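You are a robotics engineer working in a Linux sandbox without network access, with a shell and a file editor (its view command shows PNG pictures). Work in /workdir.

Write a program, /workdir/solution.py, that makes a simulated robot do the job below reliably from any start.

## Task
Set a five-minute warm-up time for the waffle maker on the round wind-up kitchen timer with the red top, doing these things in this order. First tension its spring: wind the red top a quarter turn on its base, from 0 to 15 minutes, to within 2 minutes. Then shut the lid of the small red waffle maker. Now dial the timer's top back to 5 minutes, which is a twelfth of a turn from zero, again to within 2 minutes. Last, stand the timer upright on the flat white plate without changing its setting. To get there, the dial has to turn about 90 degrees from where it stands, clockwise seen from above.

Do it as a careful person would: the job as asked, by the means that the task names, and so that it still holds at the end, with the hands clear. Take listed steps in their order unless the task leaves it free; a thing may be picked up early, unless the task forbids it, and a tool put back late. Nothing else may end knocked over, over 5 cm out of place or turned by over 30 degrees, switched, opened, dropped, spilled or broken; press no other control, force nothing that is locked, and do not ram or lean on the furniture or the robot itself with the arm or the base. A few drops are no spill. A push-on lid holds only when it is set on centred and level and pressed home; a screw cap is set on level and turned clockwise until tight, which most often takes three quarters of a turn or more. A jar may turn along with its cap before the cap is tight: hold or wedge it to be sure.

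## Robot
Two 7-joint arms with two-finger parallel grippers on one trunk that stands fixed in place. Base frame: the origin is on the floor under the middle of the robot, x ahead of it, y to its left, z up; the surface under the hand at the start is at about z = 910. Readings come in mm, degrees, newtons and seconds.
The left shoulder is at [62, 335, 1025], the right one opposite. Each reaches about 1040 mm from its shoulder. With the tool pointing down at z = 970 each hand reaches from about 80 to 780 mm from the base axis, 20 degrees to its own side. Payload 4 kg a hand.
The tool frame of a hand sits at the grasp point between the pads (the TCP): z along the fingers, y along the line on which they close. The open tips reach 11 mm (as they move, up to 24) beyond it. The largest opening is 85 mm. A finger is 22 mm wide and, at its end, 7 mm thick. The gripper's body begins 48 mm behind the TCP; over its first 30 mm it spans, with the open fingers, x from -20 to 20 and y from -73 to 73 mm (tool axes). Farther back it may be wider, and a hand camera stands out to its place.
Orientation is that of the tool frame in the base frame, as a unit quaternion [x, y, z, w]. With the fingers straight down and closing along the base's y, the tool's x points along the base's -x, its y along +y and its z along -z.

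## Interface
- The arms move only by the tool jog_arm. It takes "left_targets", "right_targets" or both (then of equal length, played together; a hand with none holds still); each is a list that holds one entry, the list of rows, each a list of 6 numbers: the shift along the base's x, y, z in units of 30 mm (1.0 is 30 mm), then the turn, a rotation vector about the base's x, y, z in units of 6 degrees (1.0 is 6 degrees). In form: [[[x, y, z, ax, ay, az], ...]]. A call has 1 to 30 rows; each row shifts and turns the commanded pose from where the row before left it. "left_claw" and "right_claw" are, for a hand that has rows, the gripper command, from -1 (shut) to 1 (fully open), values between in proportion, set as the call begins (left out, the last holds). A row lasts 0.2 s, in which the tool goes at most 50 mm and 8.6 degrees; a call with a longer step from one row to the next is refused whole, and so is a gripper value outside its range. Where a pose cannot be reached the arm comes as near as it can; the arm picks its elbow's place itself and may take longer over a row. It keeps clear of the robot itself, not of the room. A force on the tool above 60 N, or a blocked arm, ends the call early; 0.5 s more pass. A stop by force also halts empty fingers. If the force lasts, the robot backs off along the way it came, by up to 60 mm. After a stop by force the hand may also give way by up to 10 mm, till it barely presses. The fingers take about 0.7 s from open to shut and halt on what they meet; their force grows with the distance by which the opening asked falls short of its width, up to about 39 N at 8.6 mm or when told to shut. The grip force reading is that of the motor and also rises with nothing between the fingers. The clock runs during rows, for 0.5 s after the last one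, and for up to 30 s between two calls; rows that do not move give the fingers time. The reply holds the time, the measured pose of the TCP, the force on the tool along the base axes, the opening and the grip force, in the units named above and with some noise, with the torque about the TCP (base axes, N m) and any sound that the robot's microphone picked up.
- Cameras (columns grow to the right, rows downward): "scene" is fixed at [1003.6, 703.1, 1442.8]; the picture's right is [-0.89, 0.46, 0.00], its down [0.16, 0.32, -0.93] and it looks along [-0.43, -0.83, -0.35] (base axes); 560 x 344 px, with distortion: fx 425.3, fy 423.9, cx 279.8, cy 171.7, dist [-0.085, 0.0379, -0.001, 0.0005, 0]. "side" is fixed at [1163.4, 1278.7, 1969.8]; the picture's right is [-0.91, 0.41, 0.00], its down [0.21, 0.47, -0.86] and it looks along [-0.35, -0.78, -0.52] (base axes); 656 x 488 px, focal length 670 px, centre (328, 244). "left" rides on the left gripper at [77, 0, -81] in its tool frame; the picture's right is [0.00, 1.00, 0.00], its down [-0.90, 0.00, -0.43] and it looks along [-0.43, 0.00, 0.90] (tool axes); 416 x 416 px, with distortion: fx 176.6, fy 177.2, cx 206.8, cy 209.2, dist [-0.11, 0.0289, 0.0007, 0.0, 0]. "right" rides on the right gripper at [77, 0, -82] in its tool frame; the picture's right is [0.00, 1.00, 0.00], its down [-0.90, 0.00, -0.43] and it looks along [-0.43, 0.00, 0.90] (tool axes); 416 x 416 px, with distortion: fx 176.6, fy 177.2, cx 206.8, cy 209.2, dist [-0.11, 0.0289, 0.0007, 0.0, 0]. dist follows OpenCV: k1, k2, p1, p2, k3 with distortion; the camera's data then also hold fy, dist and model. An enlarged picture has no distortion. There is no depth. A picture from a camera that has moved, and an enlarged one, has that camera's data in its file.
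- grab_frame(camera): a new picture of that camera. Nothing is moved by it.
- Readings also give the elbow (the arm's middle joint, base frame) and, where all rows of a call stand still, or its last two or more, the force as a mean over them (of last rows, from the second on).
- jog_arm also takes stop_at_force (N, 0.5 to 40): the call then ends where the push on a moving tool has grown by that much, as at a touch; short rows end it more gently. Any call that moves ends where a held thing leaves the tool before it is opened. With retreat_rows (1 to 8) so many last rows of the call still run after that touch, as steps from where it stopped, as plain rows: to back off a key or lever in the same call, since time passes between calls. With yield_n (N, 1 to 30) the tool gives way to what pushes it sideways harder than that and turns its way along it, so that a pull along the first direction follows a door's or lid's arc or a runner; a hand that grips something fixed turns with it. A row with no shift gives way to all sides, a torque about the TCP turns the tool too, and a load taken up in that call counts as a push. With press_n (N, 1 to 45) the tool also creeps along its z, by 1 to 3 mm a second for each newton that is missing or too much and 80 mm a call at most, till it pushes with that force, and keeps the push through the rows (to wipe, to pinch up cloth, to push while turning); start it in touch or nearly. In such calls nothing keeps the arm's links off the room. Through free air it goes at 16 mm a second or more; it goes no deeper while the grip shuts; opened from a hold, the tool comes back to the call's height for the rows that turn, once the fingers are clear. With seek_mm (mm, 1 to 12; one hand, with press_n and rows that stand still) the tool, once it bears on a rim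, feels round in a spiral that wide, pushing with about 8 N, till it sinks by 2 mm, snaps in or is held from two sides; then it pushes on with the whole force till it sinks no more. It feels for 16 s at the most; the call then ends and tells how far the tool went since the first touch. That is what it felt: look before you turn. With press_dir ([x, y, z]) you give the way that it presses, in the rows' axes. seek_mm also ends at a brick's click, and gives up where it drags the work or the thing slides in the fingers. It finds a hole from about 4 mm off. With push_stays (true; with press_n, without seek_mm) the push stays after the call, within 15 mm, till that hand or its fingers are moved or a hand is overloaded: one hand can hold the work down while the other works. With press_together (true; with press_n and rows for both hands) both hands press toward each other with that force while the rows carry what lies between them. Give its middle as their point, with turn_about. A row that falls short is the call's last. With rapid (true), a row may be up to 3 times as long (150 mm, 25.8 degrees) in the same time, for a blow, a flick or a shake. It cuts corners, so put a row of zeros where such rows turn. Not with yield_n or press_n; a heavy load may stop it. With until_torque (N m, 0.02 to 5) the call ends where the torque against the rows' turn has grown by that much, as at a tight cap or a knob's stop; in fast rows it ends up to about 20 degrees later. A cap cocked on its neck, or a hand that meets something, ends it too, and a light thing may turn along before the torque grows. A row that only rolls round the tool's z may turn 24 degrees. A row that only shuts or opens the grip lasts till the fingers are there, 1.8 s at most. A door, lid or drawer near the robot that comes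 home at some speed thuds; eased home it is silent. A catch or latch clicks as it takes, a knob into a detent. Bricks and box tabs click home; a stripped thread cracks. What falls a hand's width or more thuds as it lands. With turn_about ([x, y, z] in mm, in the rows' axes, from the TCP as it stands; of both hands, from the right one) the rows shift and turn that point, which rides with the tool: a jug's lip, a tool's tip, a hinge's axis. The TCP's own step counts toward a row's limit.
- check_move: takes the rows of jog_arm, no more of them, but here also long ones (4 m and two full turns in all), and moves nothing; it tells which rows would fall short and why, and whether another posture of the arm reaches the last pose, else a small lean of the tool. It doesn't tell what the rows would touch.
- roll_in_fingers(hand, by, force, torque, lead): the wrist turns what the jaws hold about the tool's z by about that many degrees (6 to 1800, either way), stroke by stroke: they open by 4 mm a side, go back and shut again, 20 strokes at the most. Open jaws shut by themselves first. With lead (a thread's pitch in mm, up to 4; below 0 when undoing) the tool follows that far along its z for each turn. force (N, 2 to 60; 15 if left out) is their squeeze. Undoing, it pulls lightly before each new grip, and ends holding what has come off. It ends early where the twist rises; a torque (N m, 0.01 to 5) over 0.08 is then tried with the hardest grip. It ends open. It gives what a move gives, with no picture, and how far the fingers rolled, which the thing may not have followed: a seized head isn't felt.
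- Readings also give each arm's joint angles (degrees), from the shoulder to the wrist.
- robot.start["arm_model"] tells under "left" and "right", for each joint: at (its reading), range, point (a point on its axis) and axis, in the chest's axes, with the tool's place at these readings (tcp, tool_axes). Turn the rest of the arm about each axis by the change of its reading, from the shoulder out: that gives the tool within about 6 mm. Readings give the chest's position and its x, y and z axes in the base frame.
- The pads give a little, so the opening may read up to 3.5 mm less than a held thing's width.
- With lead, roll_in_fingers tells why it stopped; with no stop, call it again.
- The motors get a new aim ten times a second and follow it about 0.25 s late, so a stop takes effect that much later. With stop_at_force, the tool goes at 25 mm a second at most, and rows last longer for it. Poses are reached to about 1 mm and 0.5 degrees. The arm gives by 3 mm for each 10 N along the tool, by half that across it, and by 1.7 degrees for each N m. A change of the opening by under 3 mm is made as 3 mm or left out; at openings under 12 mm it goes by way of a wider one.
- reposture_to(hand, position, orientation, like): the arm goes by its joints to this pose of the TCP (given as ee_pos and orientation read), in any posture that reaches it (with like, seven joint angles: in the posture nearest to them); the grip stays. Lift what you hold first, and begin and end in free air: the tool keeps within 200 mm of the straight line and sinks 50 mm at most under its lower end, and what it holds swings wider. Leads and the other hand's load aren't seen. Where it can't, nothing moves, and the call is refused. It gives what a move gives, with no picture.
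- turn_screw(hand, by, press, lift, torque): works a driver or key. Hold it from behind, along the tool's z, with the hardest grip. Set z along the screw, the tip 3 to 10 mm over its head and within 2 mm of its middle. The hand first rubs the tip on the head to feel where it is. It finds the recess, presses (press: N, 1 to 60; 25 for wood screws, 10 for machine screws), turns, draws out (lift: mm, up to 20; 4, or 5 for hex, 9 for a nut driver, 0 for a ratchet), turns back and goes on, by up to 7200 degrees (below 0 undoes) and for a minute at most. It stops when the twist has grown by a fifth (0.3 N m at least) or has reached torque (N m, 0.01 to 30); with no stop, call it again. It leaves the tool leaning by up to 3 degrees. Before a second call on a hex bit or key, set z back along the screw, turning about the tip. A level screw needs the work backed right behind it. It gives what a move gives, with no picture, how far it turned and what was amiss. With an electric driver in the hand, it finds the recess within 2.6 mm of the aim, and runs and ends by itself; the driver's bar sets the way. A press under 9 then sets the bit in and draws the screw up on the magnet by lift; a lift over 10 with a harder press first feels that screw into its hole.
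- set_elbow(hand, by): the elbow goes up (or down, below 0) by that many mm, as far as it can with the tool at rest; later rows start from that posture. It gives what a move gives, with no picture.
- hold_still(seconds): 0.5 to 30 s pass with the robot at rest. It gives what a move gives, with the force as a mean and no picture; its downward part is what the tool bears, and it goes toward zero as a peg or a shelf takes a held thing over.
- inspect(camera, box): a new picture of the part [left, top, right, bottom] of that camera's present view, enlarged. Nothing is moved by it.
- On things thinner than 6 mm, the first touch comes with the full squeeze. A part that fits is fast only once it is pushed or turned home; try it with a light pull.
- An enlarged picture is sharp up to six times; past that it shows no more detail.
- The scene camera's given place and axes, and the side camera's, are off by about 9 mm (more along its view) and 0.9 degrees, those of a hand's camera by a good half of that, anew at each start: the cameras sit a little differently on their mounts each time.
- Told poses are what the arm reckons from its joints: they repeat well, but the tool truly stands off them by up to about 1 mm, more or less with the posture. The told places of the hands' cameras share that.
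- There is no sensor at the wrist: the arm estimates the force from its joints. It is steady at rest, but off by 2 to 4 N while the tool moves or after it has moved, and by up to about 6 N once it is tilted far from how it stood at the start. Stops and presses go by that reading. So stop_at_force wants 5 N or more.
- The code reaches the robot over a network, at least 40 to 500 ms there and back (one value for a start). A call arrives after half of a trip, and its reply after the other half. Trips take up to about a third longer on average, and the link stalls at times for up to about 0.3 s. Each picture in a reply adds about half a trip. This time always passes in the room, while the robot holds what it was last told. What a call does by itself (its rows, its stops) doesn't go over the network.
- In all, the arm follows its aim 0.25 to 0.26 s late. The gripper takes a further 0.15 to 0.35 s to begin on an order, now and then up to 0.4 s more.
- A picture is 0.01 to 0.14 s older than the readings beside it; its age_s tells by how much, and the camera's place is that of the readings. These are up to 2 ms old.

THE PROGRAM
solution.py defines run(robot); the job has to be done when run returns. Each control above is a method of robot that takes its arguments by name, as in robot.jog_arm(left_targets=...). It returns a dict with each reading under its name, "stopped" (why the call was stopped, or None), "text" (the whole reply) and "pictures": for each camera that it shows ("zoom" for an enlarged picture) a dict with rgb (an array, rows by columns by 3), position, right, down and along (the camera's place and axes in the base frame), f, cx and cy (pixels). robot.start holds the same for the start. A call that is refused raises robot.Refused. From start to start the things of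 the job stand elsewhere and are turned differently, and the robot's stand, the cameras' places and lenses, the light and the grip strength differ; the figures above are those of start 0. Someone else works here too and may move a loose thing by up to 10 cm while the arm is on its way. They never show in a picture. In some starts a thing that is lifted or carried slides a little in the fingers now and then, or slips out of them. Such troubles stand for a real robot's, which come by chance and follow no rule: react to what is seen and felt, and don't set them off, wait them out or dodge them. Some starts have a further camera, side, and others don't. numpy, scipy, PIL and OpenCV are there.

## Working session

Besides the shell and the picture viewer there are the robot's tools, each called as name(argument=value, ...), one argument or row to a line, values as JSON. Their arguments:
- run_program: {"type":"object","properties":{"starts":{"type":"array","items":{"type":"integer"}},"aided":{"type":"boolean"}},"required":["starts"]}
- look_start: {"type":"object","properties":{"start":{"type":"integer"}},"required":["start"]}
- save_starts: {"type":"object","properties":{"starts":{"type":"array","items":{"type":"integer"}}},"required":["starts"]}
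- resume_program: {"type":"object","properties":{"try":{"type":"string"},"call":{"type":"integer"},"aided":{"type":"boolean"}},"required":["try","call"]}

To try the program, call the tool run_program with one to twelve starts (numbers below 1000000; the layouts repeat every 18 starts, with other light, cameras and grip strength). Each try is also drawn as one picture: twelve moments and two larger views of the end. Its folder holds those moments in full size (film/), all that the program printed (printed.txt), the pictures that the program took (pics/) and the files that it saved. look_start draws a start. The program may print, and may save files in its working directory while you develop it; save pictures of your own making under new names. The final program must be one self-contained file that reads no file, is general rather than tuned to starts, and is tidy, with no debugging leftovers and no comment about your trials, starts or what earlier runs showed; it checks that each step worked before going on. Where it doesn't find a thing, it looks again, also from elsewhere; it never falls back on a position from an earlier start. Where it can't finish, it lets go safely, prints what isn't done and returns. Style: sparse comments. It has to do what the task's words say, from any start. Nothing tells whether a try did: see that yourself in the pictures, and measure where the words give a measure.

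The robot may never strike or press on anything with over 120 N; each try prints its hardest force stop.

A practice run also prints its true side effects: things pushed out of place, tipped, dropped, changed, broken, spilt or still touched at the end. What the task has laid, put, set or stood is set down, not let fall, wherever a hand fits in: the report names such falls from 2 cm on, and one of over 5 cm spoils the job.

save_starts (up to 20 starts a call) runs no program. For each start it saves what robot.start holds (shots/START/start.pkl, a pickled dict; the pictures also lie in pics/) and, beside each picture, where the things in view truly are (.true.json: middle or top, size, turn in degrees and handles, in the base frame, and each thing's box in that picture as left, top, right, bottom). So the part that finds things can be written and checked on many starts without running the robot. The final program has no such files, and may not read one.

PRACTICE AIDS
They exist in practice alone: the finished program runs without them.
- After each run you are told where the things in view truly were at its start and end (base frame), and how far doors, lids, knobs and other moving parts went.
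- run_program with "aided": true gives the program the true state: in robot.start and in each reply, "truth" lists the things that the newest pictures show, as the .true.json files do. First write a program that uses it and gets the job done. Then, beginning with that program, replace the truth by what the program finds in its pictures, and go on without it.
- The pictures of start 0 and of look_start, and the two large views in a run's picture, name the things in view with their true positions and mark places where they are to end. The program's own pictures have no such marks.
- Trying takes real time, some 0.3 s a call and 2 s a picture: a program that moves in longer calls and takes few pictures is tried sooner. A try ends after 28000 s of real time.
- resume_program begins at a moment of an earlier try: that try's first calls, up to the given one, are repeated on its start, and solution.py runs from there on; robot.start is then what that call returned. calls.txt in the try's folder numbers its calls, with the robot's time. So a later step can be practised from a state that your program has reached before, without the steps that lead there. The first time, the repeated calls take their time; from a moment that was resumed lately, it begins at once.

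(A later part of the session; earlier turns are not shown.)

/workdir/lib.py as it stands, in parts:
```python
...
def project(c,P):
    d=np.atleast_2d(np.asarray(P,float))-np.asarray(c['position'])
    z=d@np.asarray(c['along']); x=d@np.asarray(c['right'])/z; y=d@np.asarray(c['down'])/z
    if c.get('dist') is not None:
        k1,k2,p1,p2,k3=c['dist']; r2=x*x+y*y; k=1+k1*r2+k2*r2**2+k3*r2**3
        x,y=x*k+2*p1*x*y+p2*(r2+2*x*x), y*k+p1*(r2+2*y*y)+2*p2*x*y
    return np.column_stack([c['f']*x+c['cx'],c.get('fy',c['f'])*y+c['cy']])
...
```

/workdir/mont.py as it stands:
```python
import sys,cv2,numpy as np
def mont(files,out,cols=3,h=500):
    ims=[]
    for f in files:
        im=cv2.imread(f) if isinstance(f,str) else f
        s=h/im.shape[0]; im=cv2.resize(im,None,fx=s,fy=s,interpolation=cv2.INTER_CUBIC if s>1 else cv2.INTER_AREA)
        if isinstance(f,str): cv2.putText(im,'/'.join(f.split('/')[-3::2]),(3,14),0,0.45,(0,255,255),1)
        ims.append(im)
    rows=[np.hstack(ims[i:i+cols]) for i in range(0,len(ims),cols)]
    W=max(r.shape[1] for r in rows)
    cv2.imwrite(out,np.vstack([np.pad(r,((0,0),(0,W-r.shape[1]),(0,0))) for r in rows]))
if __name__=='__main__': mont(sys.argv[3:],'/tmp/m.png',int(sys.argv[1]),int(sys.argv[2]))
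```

run_program(
  starts=[0,5],
  aided=true,
)

```text
start 0: the program ran to its end; ended at 48 s after 47 calls; force stops 0; side effects: none; picture: runs/005_start0/film.png
truly, at the start (base frame, mm): dial middle [344.0, -145.0, 958.0], turned to 0.0 degrees (shut 0.0, open 355.0); waffle maker lid middle [951.0, -85.0, 1036.0], turned to 114.0 degrees (shut 0.0, open 114.0); kitchen timer middle [344.0, -145.0, 927.0], turned 117.0 degrees; side plate middle [347.0, 2.0, 920.0], turned -89.0 degrees; cereal bowl middle [565.0, 227.0, 962.0], turned -90.0 degrees; sweetener bottle cap middle [518.0, -165.0, 917.0], turned -90.0 degrees; blender button middle [575.0, -382.0, 969.0], slid to -0.0 (shut 0.0, open 3.0); teaspoon measure middle [595.0, -13.0, 935.0], turned 166.0 degrees; half teaspoon measure middle [620.0, 7.0, 933.0], turned 160.0 degrees; tablespoon measure middle [631.0, 35.0, 938.0], turned 173.0 degrees; cinnamon shaker flap middle [720.0, -35.0, 1073.0], turned to 88.0 degrees (shut 0.0, open 110.0); amber sweetener bottle middle [649.0, -57.0, 976.0], turned -90.0 degrees; cinnamon shaker cap middle [720.0, -36.0, 1047.0], turned -124.0 degrees; stick blender middle [575.0, -491.0, 940.0], turned -90.0 degrees; mixing beaker middle [735.0, 99.0, 1023.0], turned 84.0 degrees
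truly, at the end (base frame, mm): dial middle [344.0, -145.0, 958.0], turned to 0.0 degrees (shut 0.0, open 355.0); waffle maker lid middle [951.0, -85.0, 1036.0], turned to 114.0 degrees (shut 0.0, open 114.0); kitchen timer middle [344.0, -145.0, 927.0], turned 117.0 degrees; side plate middle [347.0, 2.0, 920.0], turned -89.0 degrees; pepper mill button middle [829.0, -243.0, 1121.0], slid to -0.0 (shut 0.0, open 3.0); cinnamon shaker flap middle [720.0, -35.0, 1073.0], turned to 88.0 degrees (shut 0.0, open 110.0); cinnamon shaker cap middle [720.0, -36.0, 1047.0], turned -124.0 degrees; pepper mill middle [829.0, -243.0, 1016.0], turned -110.0 degrees; lid middle [1023.0, -241.0, 1173.0], turned -87.0 degrees; cinnamon shaker middle [720.0, -36.0, 990.0], turned -124.0 degrees; waffle maker middle [904.0, 8.0, 964.0], turned -153.0 degrees; salt mill middle [814.0, -293.0, 1016.0], turned -110.0 degrees; small chopping board middle [884.0, 5.0, 932.0], turned -63.0 degrees; lid middle [1087.0, -207.0, 1180.0], turned -104.0 degrees; salt bowl middle [920.0, -207.0, 941.0], turned -90.0 degrees; mint box lid middle [1018.0, -174.0, 976.0], turned to -0.0 degrees (shut 0.0, open 100.0)
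truly, parts that move: dial turns from 0 (shut) to 355 (open) degrees: 0 at the start, 0 to 0 on the way, 0 at the end; waffle maker lid turns from 0 (shut) to 114 (open) degrees: 114 at the start, 114 to 114 on the way, 114 at the end; blender button slides from 0 (shut) to 3 (open) mm: -0 at the start, -0 to -0 on the way, -0 at the end; cinnamon shaker flap turns from 0 (shut) to 110 (open) degrees: 88 at the start, 88 to 88 on the way, 88 at the end; cutlery drawer slides from 0 (shut) to 360 (open) mm: 0 at the start, 0 to 0 on the way, 0 at the end; left gadget drawer slides from 0 (shut) to 360 (open) mm: 0 at the start, 0 to 0 on the way, 0 at the end; pepper mill button slides from 0 (shut) to 3 (open) mm: -0 at the start, -0 to -0 on the way, -0 at the end; salt mill button slides from 0 (shut) to 3 (open) mm: -0 at the start, -0 to -0 on the way, -0 at the end
.1, 1440.9] []
right t 5.8 -> [ 318. -130. 1005.] err [ 0.4 -0.4  1. ] rot 0.5 F [-0.1, 0.5, -0.9] M [0.11, -0.18, -0.04] w 85.2 q [102.7, 10.8, 76.6, 110.4, -11.3, 67.4, 128.3] elb [51.0, -244.9, 1437.1] []
right t 9.4 -> [ 359. -119. 1005.] err [-0.7  0.5  0. ] rot 0.3 F [-0.4, -0.9, -1.4] M [0.49, -0.21, -0.05] w 85.2 q [95.3, 34.6, 94.9, 104.4, -34.8, 80.8, 66.7] elb [49.9, -85.9, 1368.0] []
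right t 13.0 -> [ 370. -160. 1005.] err [ 0.6  0.3 -0.4] rot 0.2 F [0.0, 0.8, -1.7] M [0.05, -0.23, -0.23] w 85.2 q [84.9, 52.3, 113.5, 106.3, -47.1, 97.5, 2.5] elb [104.0, 3.9, 1277.0] []
right t 15.8 -> [ 344. -175. 1005.] err [-0.8 -0.3 -0.2] rot 0.3 F [0.0, 0.3, -0.4] M [0.17, -0.04, 0.03] w 85.2 q [87.0, 53.6, 119.2, 110.9, -45.2, 98.7, -52.7] elb [91.9, 11.1, 1270.1] []
right t 22.4 -> [ 284. -145. 1060.] err [ 0.   0.9 -0.8] rot 0.5 F [-0.3, 1.1, -2.8] M [0.17, -0.22, -0.06] w 85.2 q [113.2, -16.4, 27.4, 126.8, 45.1, 72.4, -102.7] elb [111.1, -433.9, 1429.1] []
right t 24.8 -> [ 384. -145. 1100.] err [ 0.7 -0.9 -0.2] rot 0.7 F [-0.6, 0.7, -1.3] M [0.15, -0.25, -0.14] w 85.2 q [148.8, -22.4, 96.9, 89.0, 21.6, 88.3, -52.3] elb [199.0, -399.0, 1415.9] []
right t 27.5 -> [ 400 -100 1100] err [-0.3  1.2  0. ] rot 0.5 F [-0.3, -0.9, -1.7] M [0.21, -0.4, -0.15] w 42.4 q [162.2, -36.6, 87.4, 82.9, 37.0, 97.0, -10.4] elb [298.2, -394.0, 1366.1] []
right t 31.4 -> [ 400 -100 1100] err [-0.4 -0.6  0.2] rot 0.3 F [0.5, -2.0, -1.0] M [0.42, -0.22, -0.09] w 42.4 q [165.9, -22.3, 112.3, 82.9, 20.6, 88.3, -83.7] elb [213.0, -354.0, 1416.0] []
right t 35.0 -> [ 500 -150 1250] err [-0.4  0.3  0.3] rot 0.3 F [0.8, 1.5, -4.4] M [0.22, -0.39, -0.2] w 85.2 q [153.6, 15.9, 141.2, 98.4, -7.4, 44.1, -2.9] elb [-39.0, -262.1, 1427.8] []
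right t 38.1 -> [ 700 -200 1200] err [0.  0.7 0.4] rot 0.5 F [0.4, 1.1, -4.6] M [0.53, -0.6, -0.34] w 85.2 q [141.8, -19.6, 135.5, 89.0, -37.8, 30.6, 61.5] elb [178.2, -402.0, 1423.0] []
right t 43.0 -> [ 760   50 1220] err [-20.3 -87.7  -7.3] rot 15.8 F [0.2, 1.6, -3.6] M [0.15, -0.43, -0.11] w 85.2 q [175.1, -42.3, 103.0, 68.9, 89.9, 66.3, -63.6] elb [337.9, -341.0, 1340.1] []
right t 45.6 -> [ 830 -200 1200] err [-0.4 -0.3 -0.4] rot 0.5 F [0.9, 1.2, -4.4] M [0.49, -0.45, -0.08] w 85.2 q [154.1, -64.6, 71.7, 43.1, 64.6, 68.4, 20.4] elb [403.9, -485.8, 1210.9] []
right t 47.8 -> [ 850  -90 1170] err [-0.2  0.4 -0.3] rot 0.6 F [0.8, 2.7, -4.0] M [0.18, -0.62, -0.22] w 85.2 q [164.3, -54.9, 98.3, 63.0, 88.4, 47.6, -38.7] elb [391.0, -410.3, 1271.9] []

start 5: the program ran to its end; ended at 46 s after 47 calls; force stops 0; side effects: none; picture: runs/005_start5/film.png
truly, at the start (base frame, mm): dial middle [390.0, -253.0, 958.0], turned to 0.0 degrees (shut 0.0, open 355.0); waffle maker lid middle [901.0, -135.0, 1036.0], turned to 114.0 degrees (shut 0.0, open 114.0); kitchen timer middle [390.0, -253.0, 927.0], turned 175.0 degrees; side plate middle [364.0, -41.0, 920.0], turned -170.0 degrees; cereal bowl middle [514.0, 177.0, 962.0], turned -90.0 degrees; sweetener bottle cap middle [468.0, -215.0, 917.0], turned -90.0 degrees; cinnamon shaker flap middle [670.0, -85.0, 1073.0], turned to 88.0 degrees (shut 0.0, open 110.0); teaspoon measure middle [545.0, -63.0, 935.0], turned 166.0 degrees; half teaspoon measure middle [570.0, -43.0, 933.0], turned 160.0 degrees; tablespoon measure middle [581.0, -15.0, 938.0], turned 173.0 degrees; cinnamon shaker cap middle [670.0, -86.0, 1047.0], turned -124.0 degrees; amber sweetener bottle middle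 [599.0, -106.0, 976.0], turned -90.0 degrees; mixing beaker middle [685.0, 49.0, 1023.0], turned 84.0 degrees; blender button middle [525.0, -432.0, 969.0], slid to -0.0 (shut 0.0, open 3.0); cream cheese slice middle [699.0, 48.0, 989.0]; cinnamon shaker middle [670.0, -86.0, 990.0], turned -124.0 degrees
truly, at the end (base frame, mm): dial middle [390.0, -253.0, 958.0], turned to 0.0 degrees (shut 0.0, open 355.0); waffle maker lid middle [901.0, -135.0, 1036.0], turned to 114.0 degrees (shut 0.0, open 114.0); kitchen timer middle [390.0, -253.0, 927.0], turned 175.0 degrees; side plate middle [364.0, -41.0, 920.0], turned -170.0 degrees; cinnamon shaker flap middle [670.0, -85.0, 1073.0], turned to 88.0 degrees (shut 0.0, open 110.0); waffle maker middle [854.0, -42.0, 964.0], turned -153.0 degrees; cinnamon shaker cap middle [670.0, -86.0, 1047.0], turned -124.0 degrees; pepper mill button middle [779.0, -293.0, 1121.0], slid to -0.0 (shut 0.0, open 3.0); lid middle [973.0, -291.0, 1173.0], turned -87.0 degrees; small chopping board middle [834.0, -45.0, 932.0], turned -63.0 degrees; waffle maker dial middle [820.0, 25.0, 957.0], turned to 0.0 degrees (shut 0.0, open 90.0); lid middle [1037.0, -257.0, 1180.0], turned -104.0 degrees; cinnamon shaker middle [670.0, -86.0, 990.0], turned -124.0 degrees; mint box lid middle [968.0, -224.0, 976.0], turned to -0.0 degrees (shut 0.0, open 100.0); pepper mill middle [779.0, -293.0, 1016.0], turned -110.0 degrees; lid middle [1038.0, -15.0, 995.0], turned -109.0 degrees
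truly, parts that move: dial turns from 0 (shut) to 355 (open) degrees: 0 at the start, 0 to 0 on the way, 0 at the end; waffle maker lid turns from 0 (shut) to 114 (open) degrees: 114 at the start, 114 to 114 on the way, 114 at the end; cinnamon shaker flap turns from 0 (shut) to 110 (open) degrees: 88 at the start, 88 to 88 on the way, 88 at the end; blender button slides from 0 (shut) to 3 (open) mm: -0 at the start, -0 to -0 on the way, -0 at the end; cutlery drawer slides from 0 (shut) to 360 (open) mm: 0 at the start, 0 to 0 on the way, 0 at the end; pepper mill button slides from 0 (shut) to 3 (open) mm: -0 at the start, -0 to -0 on the way, -0 at the end; salt mill button slides from 0 (shut) to 3 (open) mm: -0 at the start, -0 to -0 on the way, -0 at the end; waffle maker dial turns from 0 (shut) to 90 (open) degrees: 0 at the start, 0 to 0 on the way, 0 at the end
-295.9, 1444.2] []
right t 6.6 -> [ 364. -238. 1005.] err [-0.   0.4  0.9] rot 0.1 F [-0.5, -0.3, 1.0] M [0.25, -0.3, -0.04] w 85.2 q [76.3, 5.7, 65.7, 111.6, -5.7, 66.1, 141.6] elb [79.9, -286.0, 1442.9] []
right t 10.0 -> [ 405. -227. 1005.] err [ 0.3 -0.8 -0.9] rot 0.1 F [0.8, -1.1, -0.5] M [0.22, 0.08, 0.04] w 85.2 q [76.8, 24.9, 84.9, 105.5, -26.0, 73.8, 75.3] elb [113.1, -153.9, 1404.0] []
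right t 13.5 -> [ 416. -268. 1005.] err [-0.2  0.3  1. ] rot 0.4 F [-1.2, -0.3, 0.5] M [0.1, -0.32, 0.06] w 85.2 q [68.7, 43.8, 105.0, 105.0, -41.9, 89.1, 12.6] elb [179.9, -58.9, 1324.1] []
right t 16.1 -> [ 390. -283. 1005.] err [-0.9  0.1 -0.3] rot 0.2 F [0.2, 0.2, -0.2] M [0.23, -0.21, 0.01] w 85.2 q [64.9, 54.3, 118.4, 109.5, -46.6, 99.9, -32.3] elb [220.0, -23.9, 1265.9] []
right t 22.9 -> [ 330. -253. 1060.] err [ 1.4 -0.1 -0.8] rot 0.2 F [0.6, -1.9, -0.3] M [0.44, -0.26, 0.21] w 85.2 q [76.4, -28.4, 18.8, 132.7, 44.2, 61.7, -75.6] elb [19.0, -524.2, 1396.0] []
right t 25.3 -> [ 430. -253. 1100.] err [-0.2 -0.4  0.4] rot 0.3 F [0.8, 0.1, -0.4] M [0.15, -0.17, -0.05] w 85.2 q [132.3, -21.7, 98.9, 88.6, 21.5, 87.9, -33.5] elb [170.0, -432.1, 1418.2] []
right t 28.0 -> [ 400 -100 1100] err [ 0.3 -0.2  0.4] rot 0.4 F [1.3, -0.3, -0.1] M [0.35, -0.14, -0.14] w 43.2 q [162.5, -33.1, 93.0, 82.5, 33.3, 95.0, -6.8] elb [278.1, -386.0, 1381.1] []
right t 31.7 -> [ 400 -100 1100] err [-0.1  0.   0.5] rot 0.6 F [-0.6, 0.1, -1.1] M [0.17, -0.41, -0.01] w 43.2 q [166.9, -21.4, 114.4, 83.0, 19.9, 87.8, -83.0] elb [207.0, -349.9, 1419.1] []
right t 35.0 -> [ 500 -150 1250] err [-0.3  0.  -0.8] rot 0.3 F [-0.6, -1.6, -0.1] M [0.11, -0.37, 0.24] w 85.2 q [152.5, 16.1, 140.6, 98.5, -8.3, 44.2, -2.1] elb [-39.0, -258.9, 1428.0] []
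right t 37.2 -> [ 700 -200 1200] err [0.9 0.4 0.5] rot 0.3 F [-0.3, -1.0, 1.6] M [0.0, -0.21, 0.18] w 85.2 q [141.6, -19.8, 134.9, 88.6, -36.2, 30.7, 60.3] elb [178.8, -402.9, 1421.9] []
right t 41.3 -> [ 760   50 1220] err [-21.2 -86.5  -7.4] rot 15.8 F [-1.2, -1.5, 1.0] M [-0.01, -0.42, 0.32] w 85.2 q [175.3, -42.2, 103.3, 69.2, 90.2, 66.4, -64.2] elb [338.0, -339.8, 1341.0] []
right t 43.9 -> [ 830 -200 1200] err [-0.4  1.3  0. ] rot 0.2 F [-0.2, -1.2, 1.7] M [0.0, -0.35, 0.18] w 85.2 q [154.6, -64.4, 72.0, 42.4, 64.6, 68.8, 20.8] elb [405.0, -483.0, 1212.1] []
right t 46.0 -> [ 850  -90 1170] err [ 0.5 -0.8  0.4] rot 0.4 F [-0.3, -0.9, 0.9] M [0.17, -0.28, 0.33] w 85.2 q [164.0, -55.1, 98.0, 62.9, 88.0, 47.3, -38.3] elb [392.0, -412.0, 1270.9] []
```

```bash
cd /workdir; python3 -c "
import pickle,cv2
from mont import mont
log=pickle.load(open('runs/005_start0/log.pkl','rb'))
print(log[0]['keys'].keys())
mont([l['zoom']['rgb'][...,::-1].copy() for l in log if l['tag']=='hand'],'/tmp/m.png',2,600)
mont([l['zoom']['rgb'][...,::-1].copy() for l in log if l['tag']!='hand'],'/tmp/m2.png',4,416)
for l in log: print(l['tag'],l['zoom']['f'],l['zoom']['rgb'].shape, l['zoom']['position'], l['full']['position'])
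"
```

```text
dict_keys(['stopped', 'text', '4.50 times; it has an f, cx and cy of its own'])
timer 794.5 (416, 416, 3) [ 277.7 -105.4 1211. ] [ 277.7 -105.1 1210.8]
timer 643.1 (416, 416, 3) [ 250.9  -91.9 1086.7] [ 250.9  -91.9 1086.6]
timer 642.6 (416, 416, 3) [ 396.3  -51.  1085.7] [ 396.3  -51.  1085.7]
timer 642.6 (416, 416, 3) [ 436.1 -198.  1085.8] [ 436.5 -197.6 1085.6]
timer 642.6 (416, 416, 3) [ 342.9 -251.3 1086. ] [ 342.8 -251.3 1085.9]
timer 720.0 (416, 416, 3) [ 300.4 -143.5 1169.7] [ 300.1 -143.3 1169.7]
timer 721.9 (416, 416, 3) [ 461.6 -146.5 1180.2] [ 461.6 -146.5 1180.1]
hand 1924.4 (488, 656, 3) [1163.4 1278.7 1969.8] [1163.4 1278.7 1969.8]
hand 843.9 (344, 560, 3) [1003.6  703.1 1442.8] [1003.6  703.1 1442.8]
hand 1924.4 (488, 656, 3) [1163.4 1278.7 1969.8] [1163.4 1278.7 1969.8]
hand 843.9 (344, 560, 3) [1003.6  703.1 1442.8] [1003.6  703.1 1442.8]
waffle 730.3 (416, 416, 3) [ 486.8 -151.3 1360.7] [ 486.7 -151.2 1360.9]
waffle 458.3 (416, 416, 3) [ 673.6 -217.9 1307.1] [ 673.6 -217.9 1307.1]
waffle 465.2 (416, 416, 3) [ 713.9  -40.8 1321.2] [ 713.9  -40.8 1321.2]
waffle 464.4 (416, 416, 3) [ 812.8 -216.3 1308.8] [ 813.  -216.4 1307.9]
waffle 464.4 (416, 416, 3) [ 819.5  -99.4 1276.9] [ 819.5  -99.2 1276.9]
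```

View /tmp/m.png

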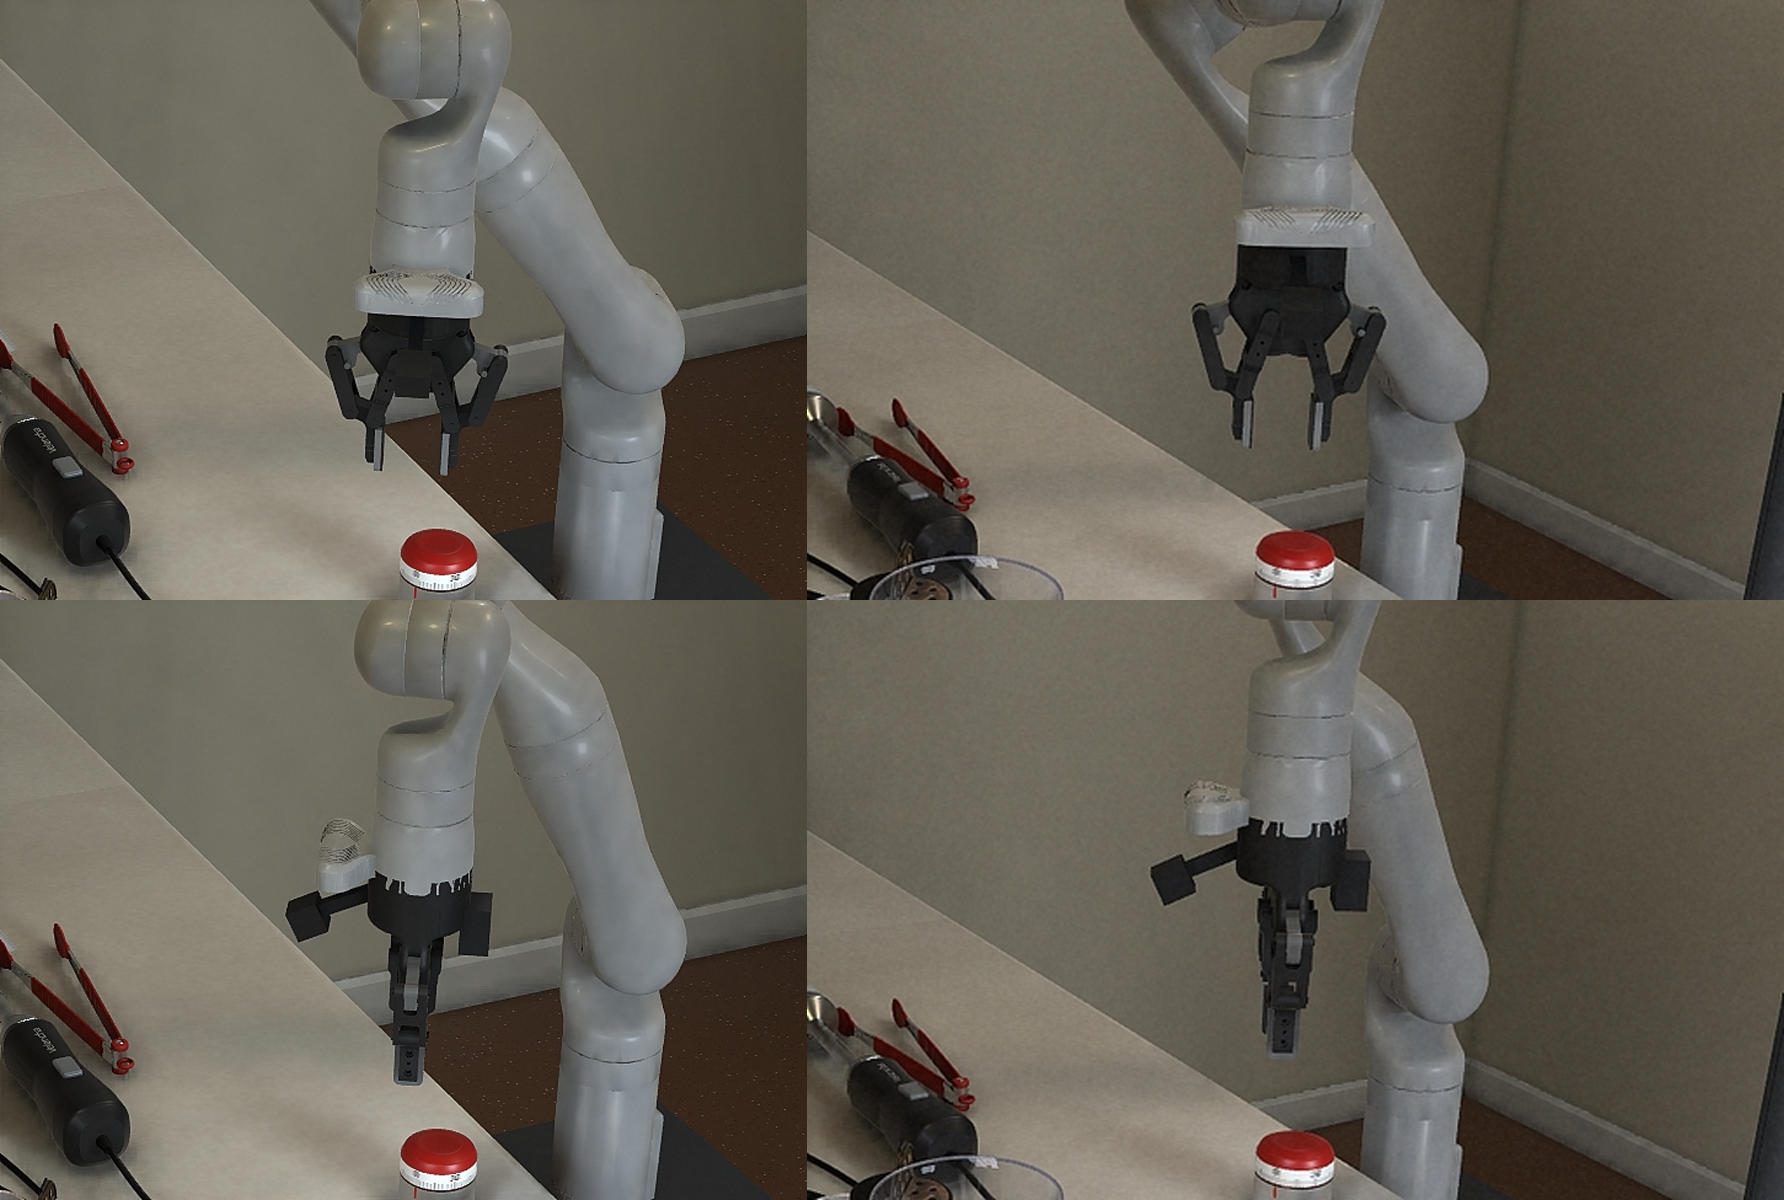

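View /tmp/m2.png

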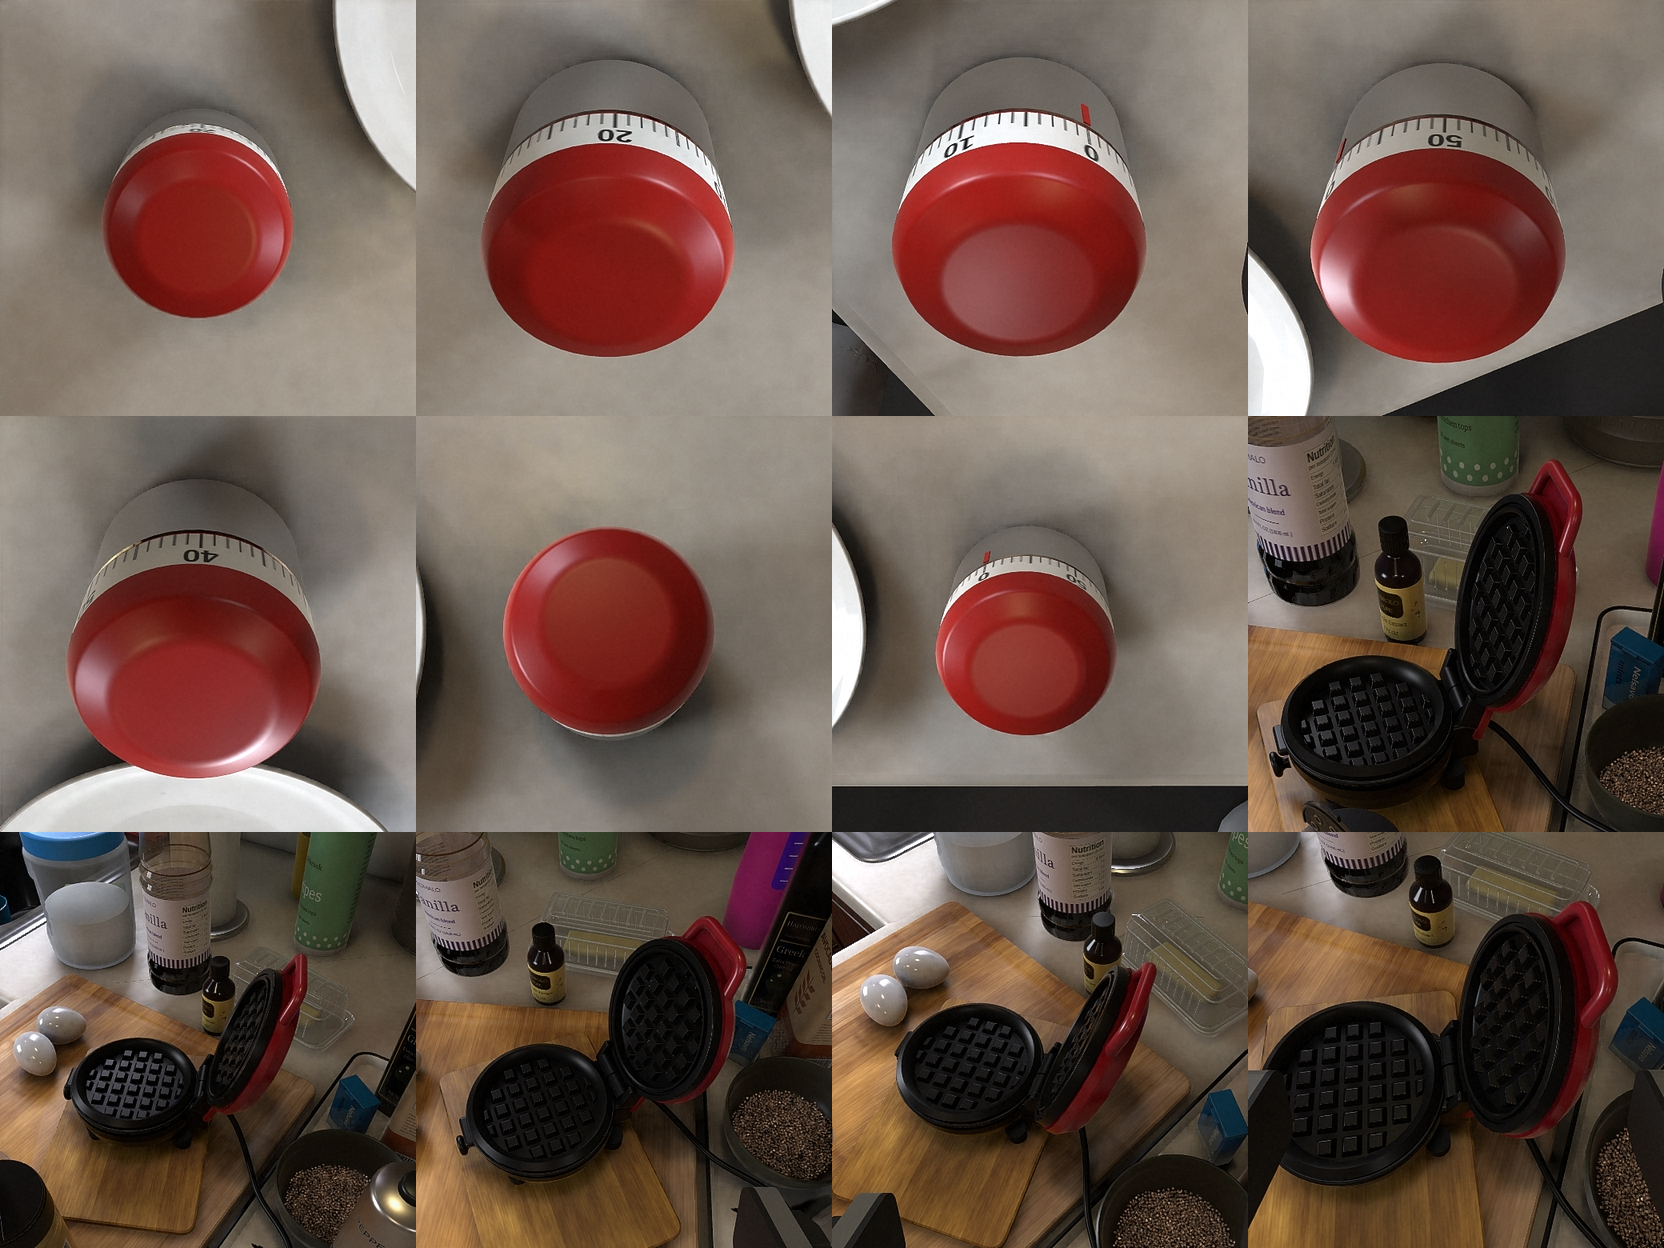

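```bash
cd /workdir; cat > cal0.py <<'E'
from lib import *
from scipy.optimize import least_squares
def redness(rgb):
    f=cv2.GaussianBlur(rgb.astype(np.float32),(0,0),0.8)
    return (f[...,0]-np.maximum(f[...,1],f[...,2]))/(f[...,0]+12)
def outline(c):
    r=redness(c['rgb']); m=cv2.morphologyEx((r>0.33).astype(np.uint8),cv2.MORPH_OPEN,np.ones((7,7)))
    cs,_=cv2.findContours(m,cv2.RETR_EXTERNAL,cv2.CHAIN_APPROX_NONE)
    return max(cs,key=cv2.contourArea)[:,0].astype(float)
A=np.radians(np.arange(0,360,10)); D=np.column_stack([np.cos(A),np.sin(A)])
B=np.radians(np.arange(0,360,4)); C=np.column_stack([np.cos(B),np.sin(B),0*B])
def fix(c,m):
    M=np.column_stack([c['right'],c['down'],c['along']]); M2=M@Rot.from_rotvec(np.radians(m[3:])).as_matrix()
    return dict(c,position=np.asarray(c['position'])+M@m[:3],right=M2[:,0],down=M2[:,1],along=M2[:,2])
if __name__=='__main__':
  data=[]
  for s,tm in((0,(344,-145)),(5,(390,-253))):
    log=[l['zoom'] for l in pickle.load(open(f'runs/005_start{s}/log.pkl','rb')) if l['tag']=='timer']
    data.append((tm,[(c,(outline(c)@D.T).max(0)+0.5) for c in log]))
  def res(x):
    prof=[(31,x[0]),(x[1],x[2]),(x[3],x[4]),(19,x[5])]; out=[]
    for i,(tm,vs) in enumerate(data):
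        p=x[6+8*i:14+8*i]
        P=np.vstack([C*r+[p[0],p[1],z] for r,z in prof])
        for c,h in vs:
            out.append(((project(fix(c,p[2:]),P)@D.T).max(0)-h)/c['f']*160/0.2)
        out.append(p[2:]/[4,4,4,.6,.6,.6])
    out.append([(x[5]-972)])
    return np.concatenate(out)
  x0=np.r_[958,30.5,961,28,967,972,344,-145,np.zeros(6),390,-253,np.zeros(6)]
  r=least_squares(res,x0,loss='soft_l1'); np.set_printoptions(precision=2,suppress=True)
  print(r.x[:6],r.x[6:14],r.x[14:],np.sqrt(np.mean(r.fun**2))*0.2, np.sqrt(np.diag(np.linalg.pinv(r.jac.T@r.jac))),sep='\n')
  print(np.abs(r.fun[:36*7].reshape(7,36)).max(1)*.2)
  pickle.dump({0:r.x[8:14],5:r.x[16:]},open('mount.pkl','wb'))
E
python3 cal0.py
```

```text
[959.57  30.49 962.41  28.26 967.22 972.  ]
[ 343.43 -144.32    4.62   -1.75    1.      0.19    0.02   -0.18]
[ 390.25 -252.82    0.09    2.75    0.69   -0.14    0.36   -0.08]
0.16621707966208976
[0.13 0.11 0.36 0.1  0.16 1.   0.03 0.03 0.37 0.17 0.16 0.05 0.1  0.14
 0.03 0.03 0.32 0.17 0.16 0.04 0.09 0.13]
[0.2  0.41 0.38 0.8  1.83 0.18 0.37]
```

```bash
cd /workdir; cat > wm0.py <<'E'
from cal0 import *
from mont import mont
import json
mount=pickle.load(open('mount.pkl','rb'))
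seen={}
for s in (0,):
    for l in pickle.load(open(f'runs/005_start{s}/log.pkl','rb')):
        for t in l['truth']: seen[t['name']+str(t['centre'])]=t
for t in seen.values():
    if t['centre'][0]>690: print({k:v for k,v in t.items() if k!='box'})
views=[fix(l['zoom'],mount[0]) for l in pickle.load(open(f'runs/005_start0/log.pkl','rb')) if l['tag']=='waffle']
def load(f):
    c=json.load(open(f[:-4]+'.json')); c['rgb']=cv2.imread(f)[...,::-1].copy(); return c
views+=[fix(load('runs/004_start0/pics/015_zoom.png'),mount[0])]
pv=np.array([932,-48,985.]); az=np.radians(27); a=np.array([np.cos(az),np.sin(az),0]); k=np.array([0,0,1.]); e=np.cross(k,a)
def W(th,P):
    t=np.radians(th); return pv+np.asarray(P,float)@np.array([e*np.cos(t)+k*np.sin(t),a,-e*np.sin(t)+k*np.cos(t)])
ims=[]
for c in views:
    S=2; im=cv2.resize((255*(c['rgb'][...,::-1]/255.)**0.6).astype(np.uint8),None,fx=S,fy=S,interpolation=cv2.INTER_CUBIC)
    def dr(P,col): cv2.polylines(im,[np.round(((project(c,P)+.5)*S-.5)*16).astype(np.int32)],True,col,1,cv2.LINE_AA,4)
    dr(W(0,C*62+[62,0,0]),(0,255,0)); dr(W(0,C*58+[62,0,-35]),(0,255,0))
    dr(W(114,C*61+[62,0,0]),(255,255,0)); dr(W(114,C*64+[62,0,14]),(255,0,0)); dr(W(114,C*45+[62,0,32]),(255,0,255))
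    dr(W(114,[[120,-32,15],[147,-22,15],[147,22,15],[120,32,15]]),(0,255,255))
    u=((project(c,W(0,[55,0,40]))[0])*S).astype(int); R=int(c['f']*S*125/np.linalg.norm(c['position']-pv))
    im=np.pad(im,((R,R),(R,R),(0,0))); ims.append(im[u[1]:u[1]+2*R,u[0]:u[0]+2*R+R//3])
mont(ims,'/tmp/m.png',3,560)
E
python3 wm0.py
```

```text
{'name': 'waffle maker lid', 'centre': [951.0, -85.0, 1036.0], 'handles': [[965.0, -112.0, 1110.0]], 'moves': 'turns', 'axis': [0.89, 0.45, 0.0], 'pivot': [932.0, -48.0, 985.0], 'now': 114.0, 'shut_open': [0.0, 114.0]}
{'name': 'cinnamon shaker flap', 'centre': [720.0, -35.0, 1073.0], 'handles': [[719.0, -35.0, 1092.0]], 'moves': 'turns', 'axis': [0.57, 0.82, 0.0], 'pivot': [720.0, -36.0, 1059.0], 'now': 88.0, 'shut_open': [0.0, 110.0]}
{'name': 'cinnamon shaker cap', 'centre': [720.0, -36.0, 1047.0], 'size': [62.0, 62.0, 24.0], 'yaw': -124.0, 'tilt': 0, 'foot_top_z': [1034.0, 1059.0]}
{'name': 'berry cup', 'centre': [703.0, -205.0, 938.0], 'size': [54.0, 53.0, 55.0], 'yaw': -90.0, 'tilt': 0, 'foot_top_z': [910.0, 965.0]}
{'name': 'cinnamon shaker', 'centre': [720.0, -36.0, 990.0], 'size': [63.0, 61.0, 124.0], 'yaw': -124.0, 'tilt': 0, 'foot_top_z': [928.0, 1052.0]}
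{'name': 'blender cord', 'centre': [695.0, -364.0, 931.0], 'corners': [[928.0, -600.0, 1056.0], [600.0, -69.0, 931.0], [563.0, -115.0, 931.0], [819.0, -592.0, 913.0]], 'top_z': 1070.0}
{'name': 'pepper mill button', 'centre': [829.0, -243.0, 1121.0], 'moves': 'slides', 'axis': [0.0, 0.0, -1.0], 'now': -0.0, 'shut_open': [0.0, 3.0]}
{'name': 'salt mill button', 'centre': [814.0, -293.0, 1121.0], 'moves': 'slides', 'axis': [0.0, 0.0, -1.0], 'now': -0.0, 'shut_open': [0.0, 3.0]}
{'name': 'pepper mill', 'centre': [829.0, -243.0, 1016.0], 'size': [50.0, 50.0, 204.0], 'yaw': -110.0, 'tilt': 0, 'foot_top_z': [914.0, 1118.0]}
{'name': 'salt mill', 'centre': [814.0, -293.0, 1016.0], 'size': [50.0, 50.0, 204.0], 'yaw': -110.0, 'tilt': 0, 'foot_top_z': [914.0, 1118.0]}
{'name': 'waffle maker cord', 'centre': [775.0, -275.0, 935.0], 'corners': [[928.0, -480.0, 1056.0], [942.0, -61.0, 955.0], [632.0, -94.0, 932.0], [748.0, -425.0, 913.0]], 'top_z': 1070.0}
{'name': 'mixing beaker', 'centre': [735.0, 99.0, 1023.0], 'size': [108.0, 100.0, 190.0], 'yaw': 84.0, 'tilt': 0, 'foot_top_z': [928.0, 1118.0]}
{'name': 'cream cheese slice', 'centre': [749.0, 97.0, 989.0], 'corners': [[769.0, 106.0, 1002.0], [754.0, 122.0, 983.0], [728.0, 88.0, 981.0], [749.0, 75.0, 998.0]], 'top_z': 1013.0}
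{'name': 'cream cheese lump', 'centre': [734.0, 95.0, 958.0], 'corners': [[764.0, 109.0, 957.0], [723.0, 126.0, 960.0], [704.0, 85.0, 955.0], [749.0, 66.0, 958.0]], 'top_z': 973.0}
{'name': 'waffle maker', 'centre': [904.0, 8.0, 964.0], 'size': [124.0, 144.0, 55.0], 'yaw': -153.0, 'tilt': 0, 'foot_top_z': [936.0, 991.0]}
{'name': 'lid', 'centre': [1023.0, -241.0, 1173.0], 'size': [35.0, 34.0, 25.0], 'yaw': -87.0, 'tilt': 0, 'foot_top_z': [1160.0, 1185.0]}
{'name': 'lid', 'centre': [1087.0, -207.0, 1180.0], 'size': [31.0, 30.0, 25.0], 'yaw': -104.0, 'tilt': 0, 'foot_top_z': [1167.0, 1192.0]}
{'name': 'avocado oil bottle', 'centre': [1023.0, -241.0, 1048.0], 'size': [61.0, 61.0, 268.0], 'yaw': -87.0, 'tilt': 0, 'foot_top_z': [914.0, 1182.0]}
{'name': 'salt bowl', 'centre': [920.0, -207.0, 941.0], 'size': [123.0, 123.0, 54.0], 'yaw': -90.0, 'tilt': 0, 'foot_top_z': [914.0, 968.0]}
{'name': 'small chopping board', 'centre': [884.0, 5.0, 932.0], 'size': [158.0, 226.0, 8.0], 'yaw': -63.0, 'tilt': 0, 'foot_top_z': [928.0, 936.0]}
```

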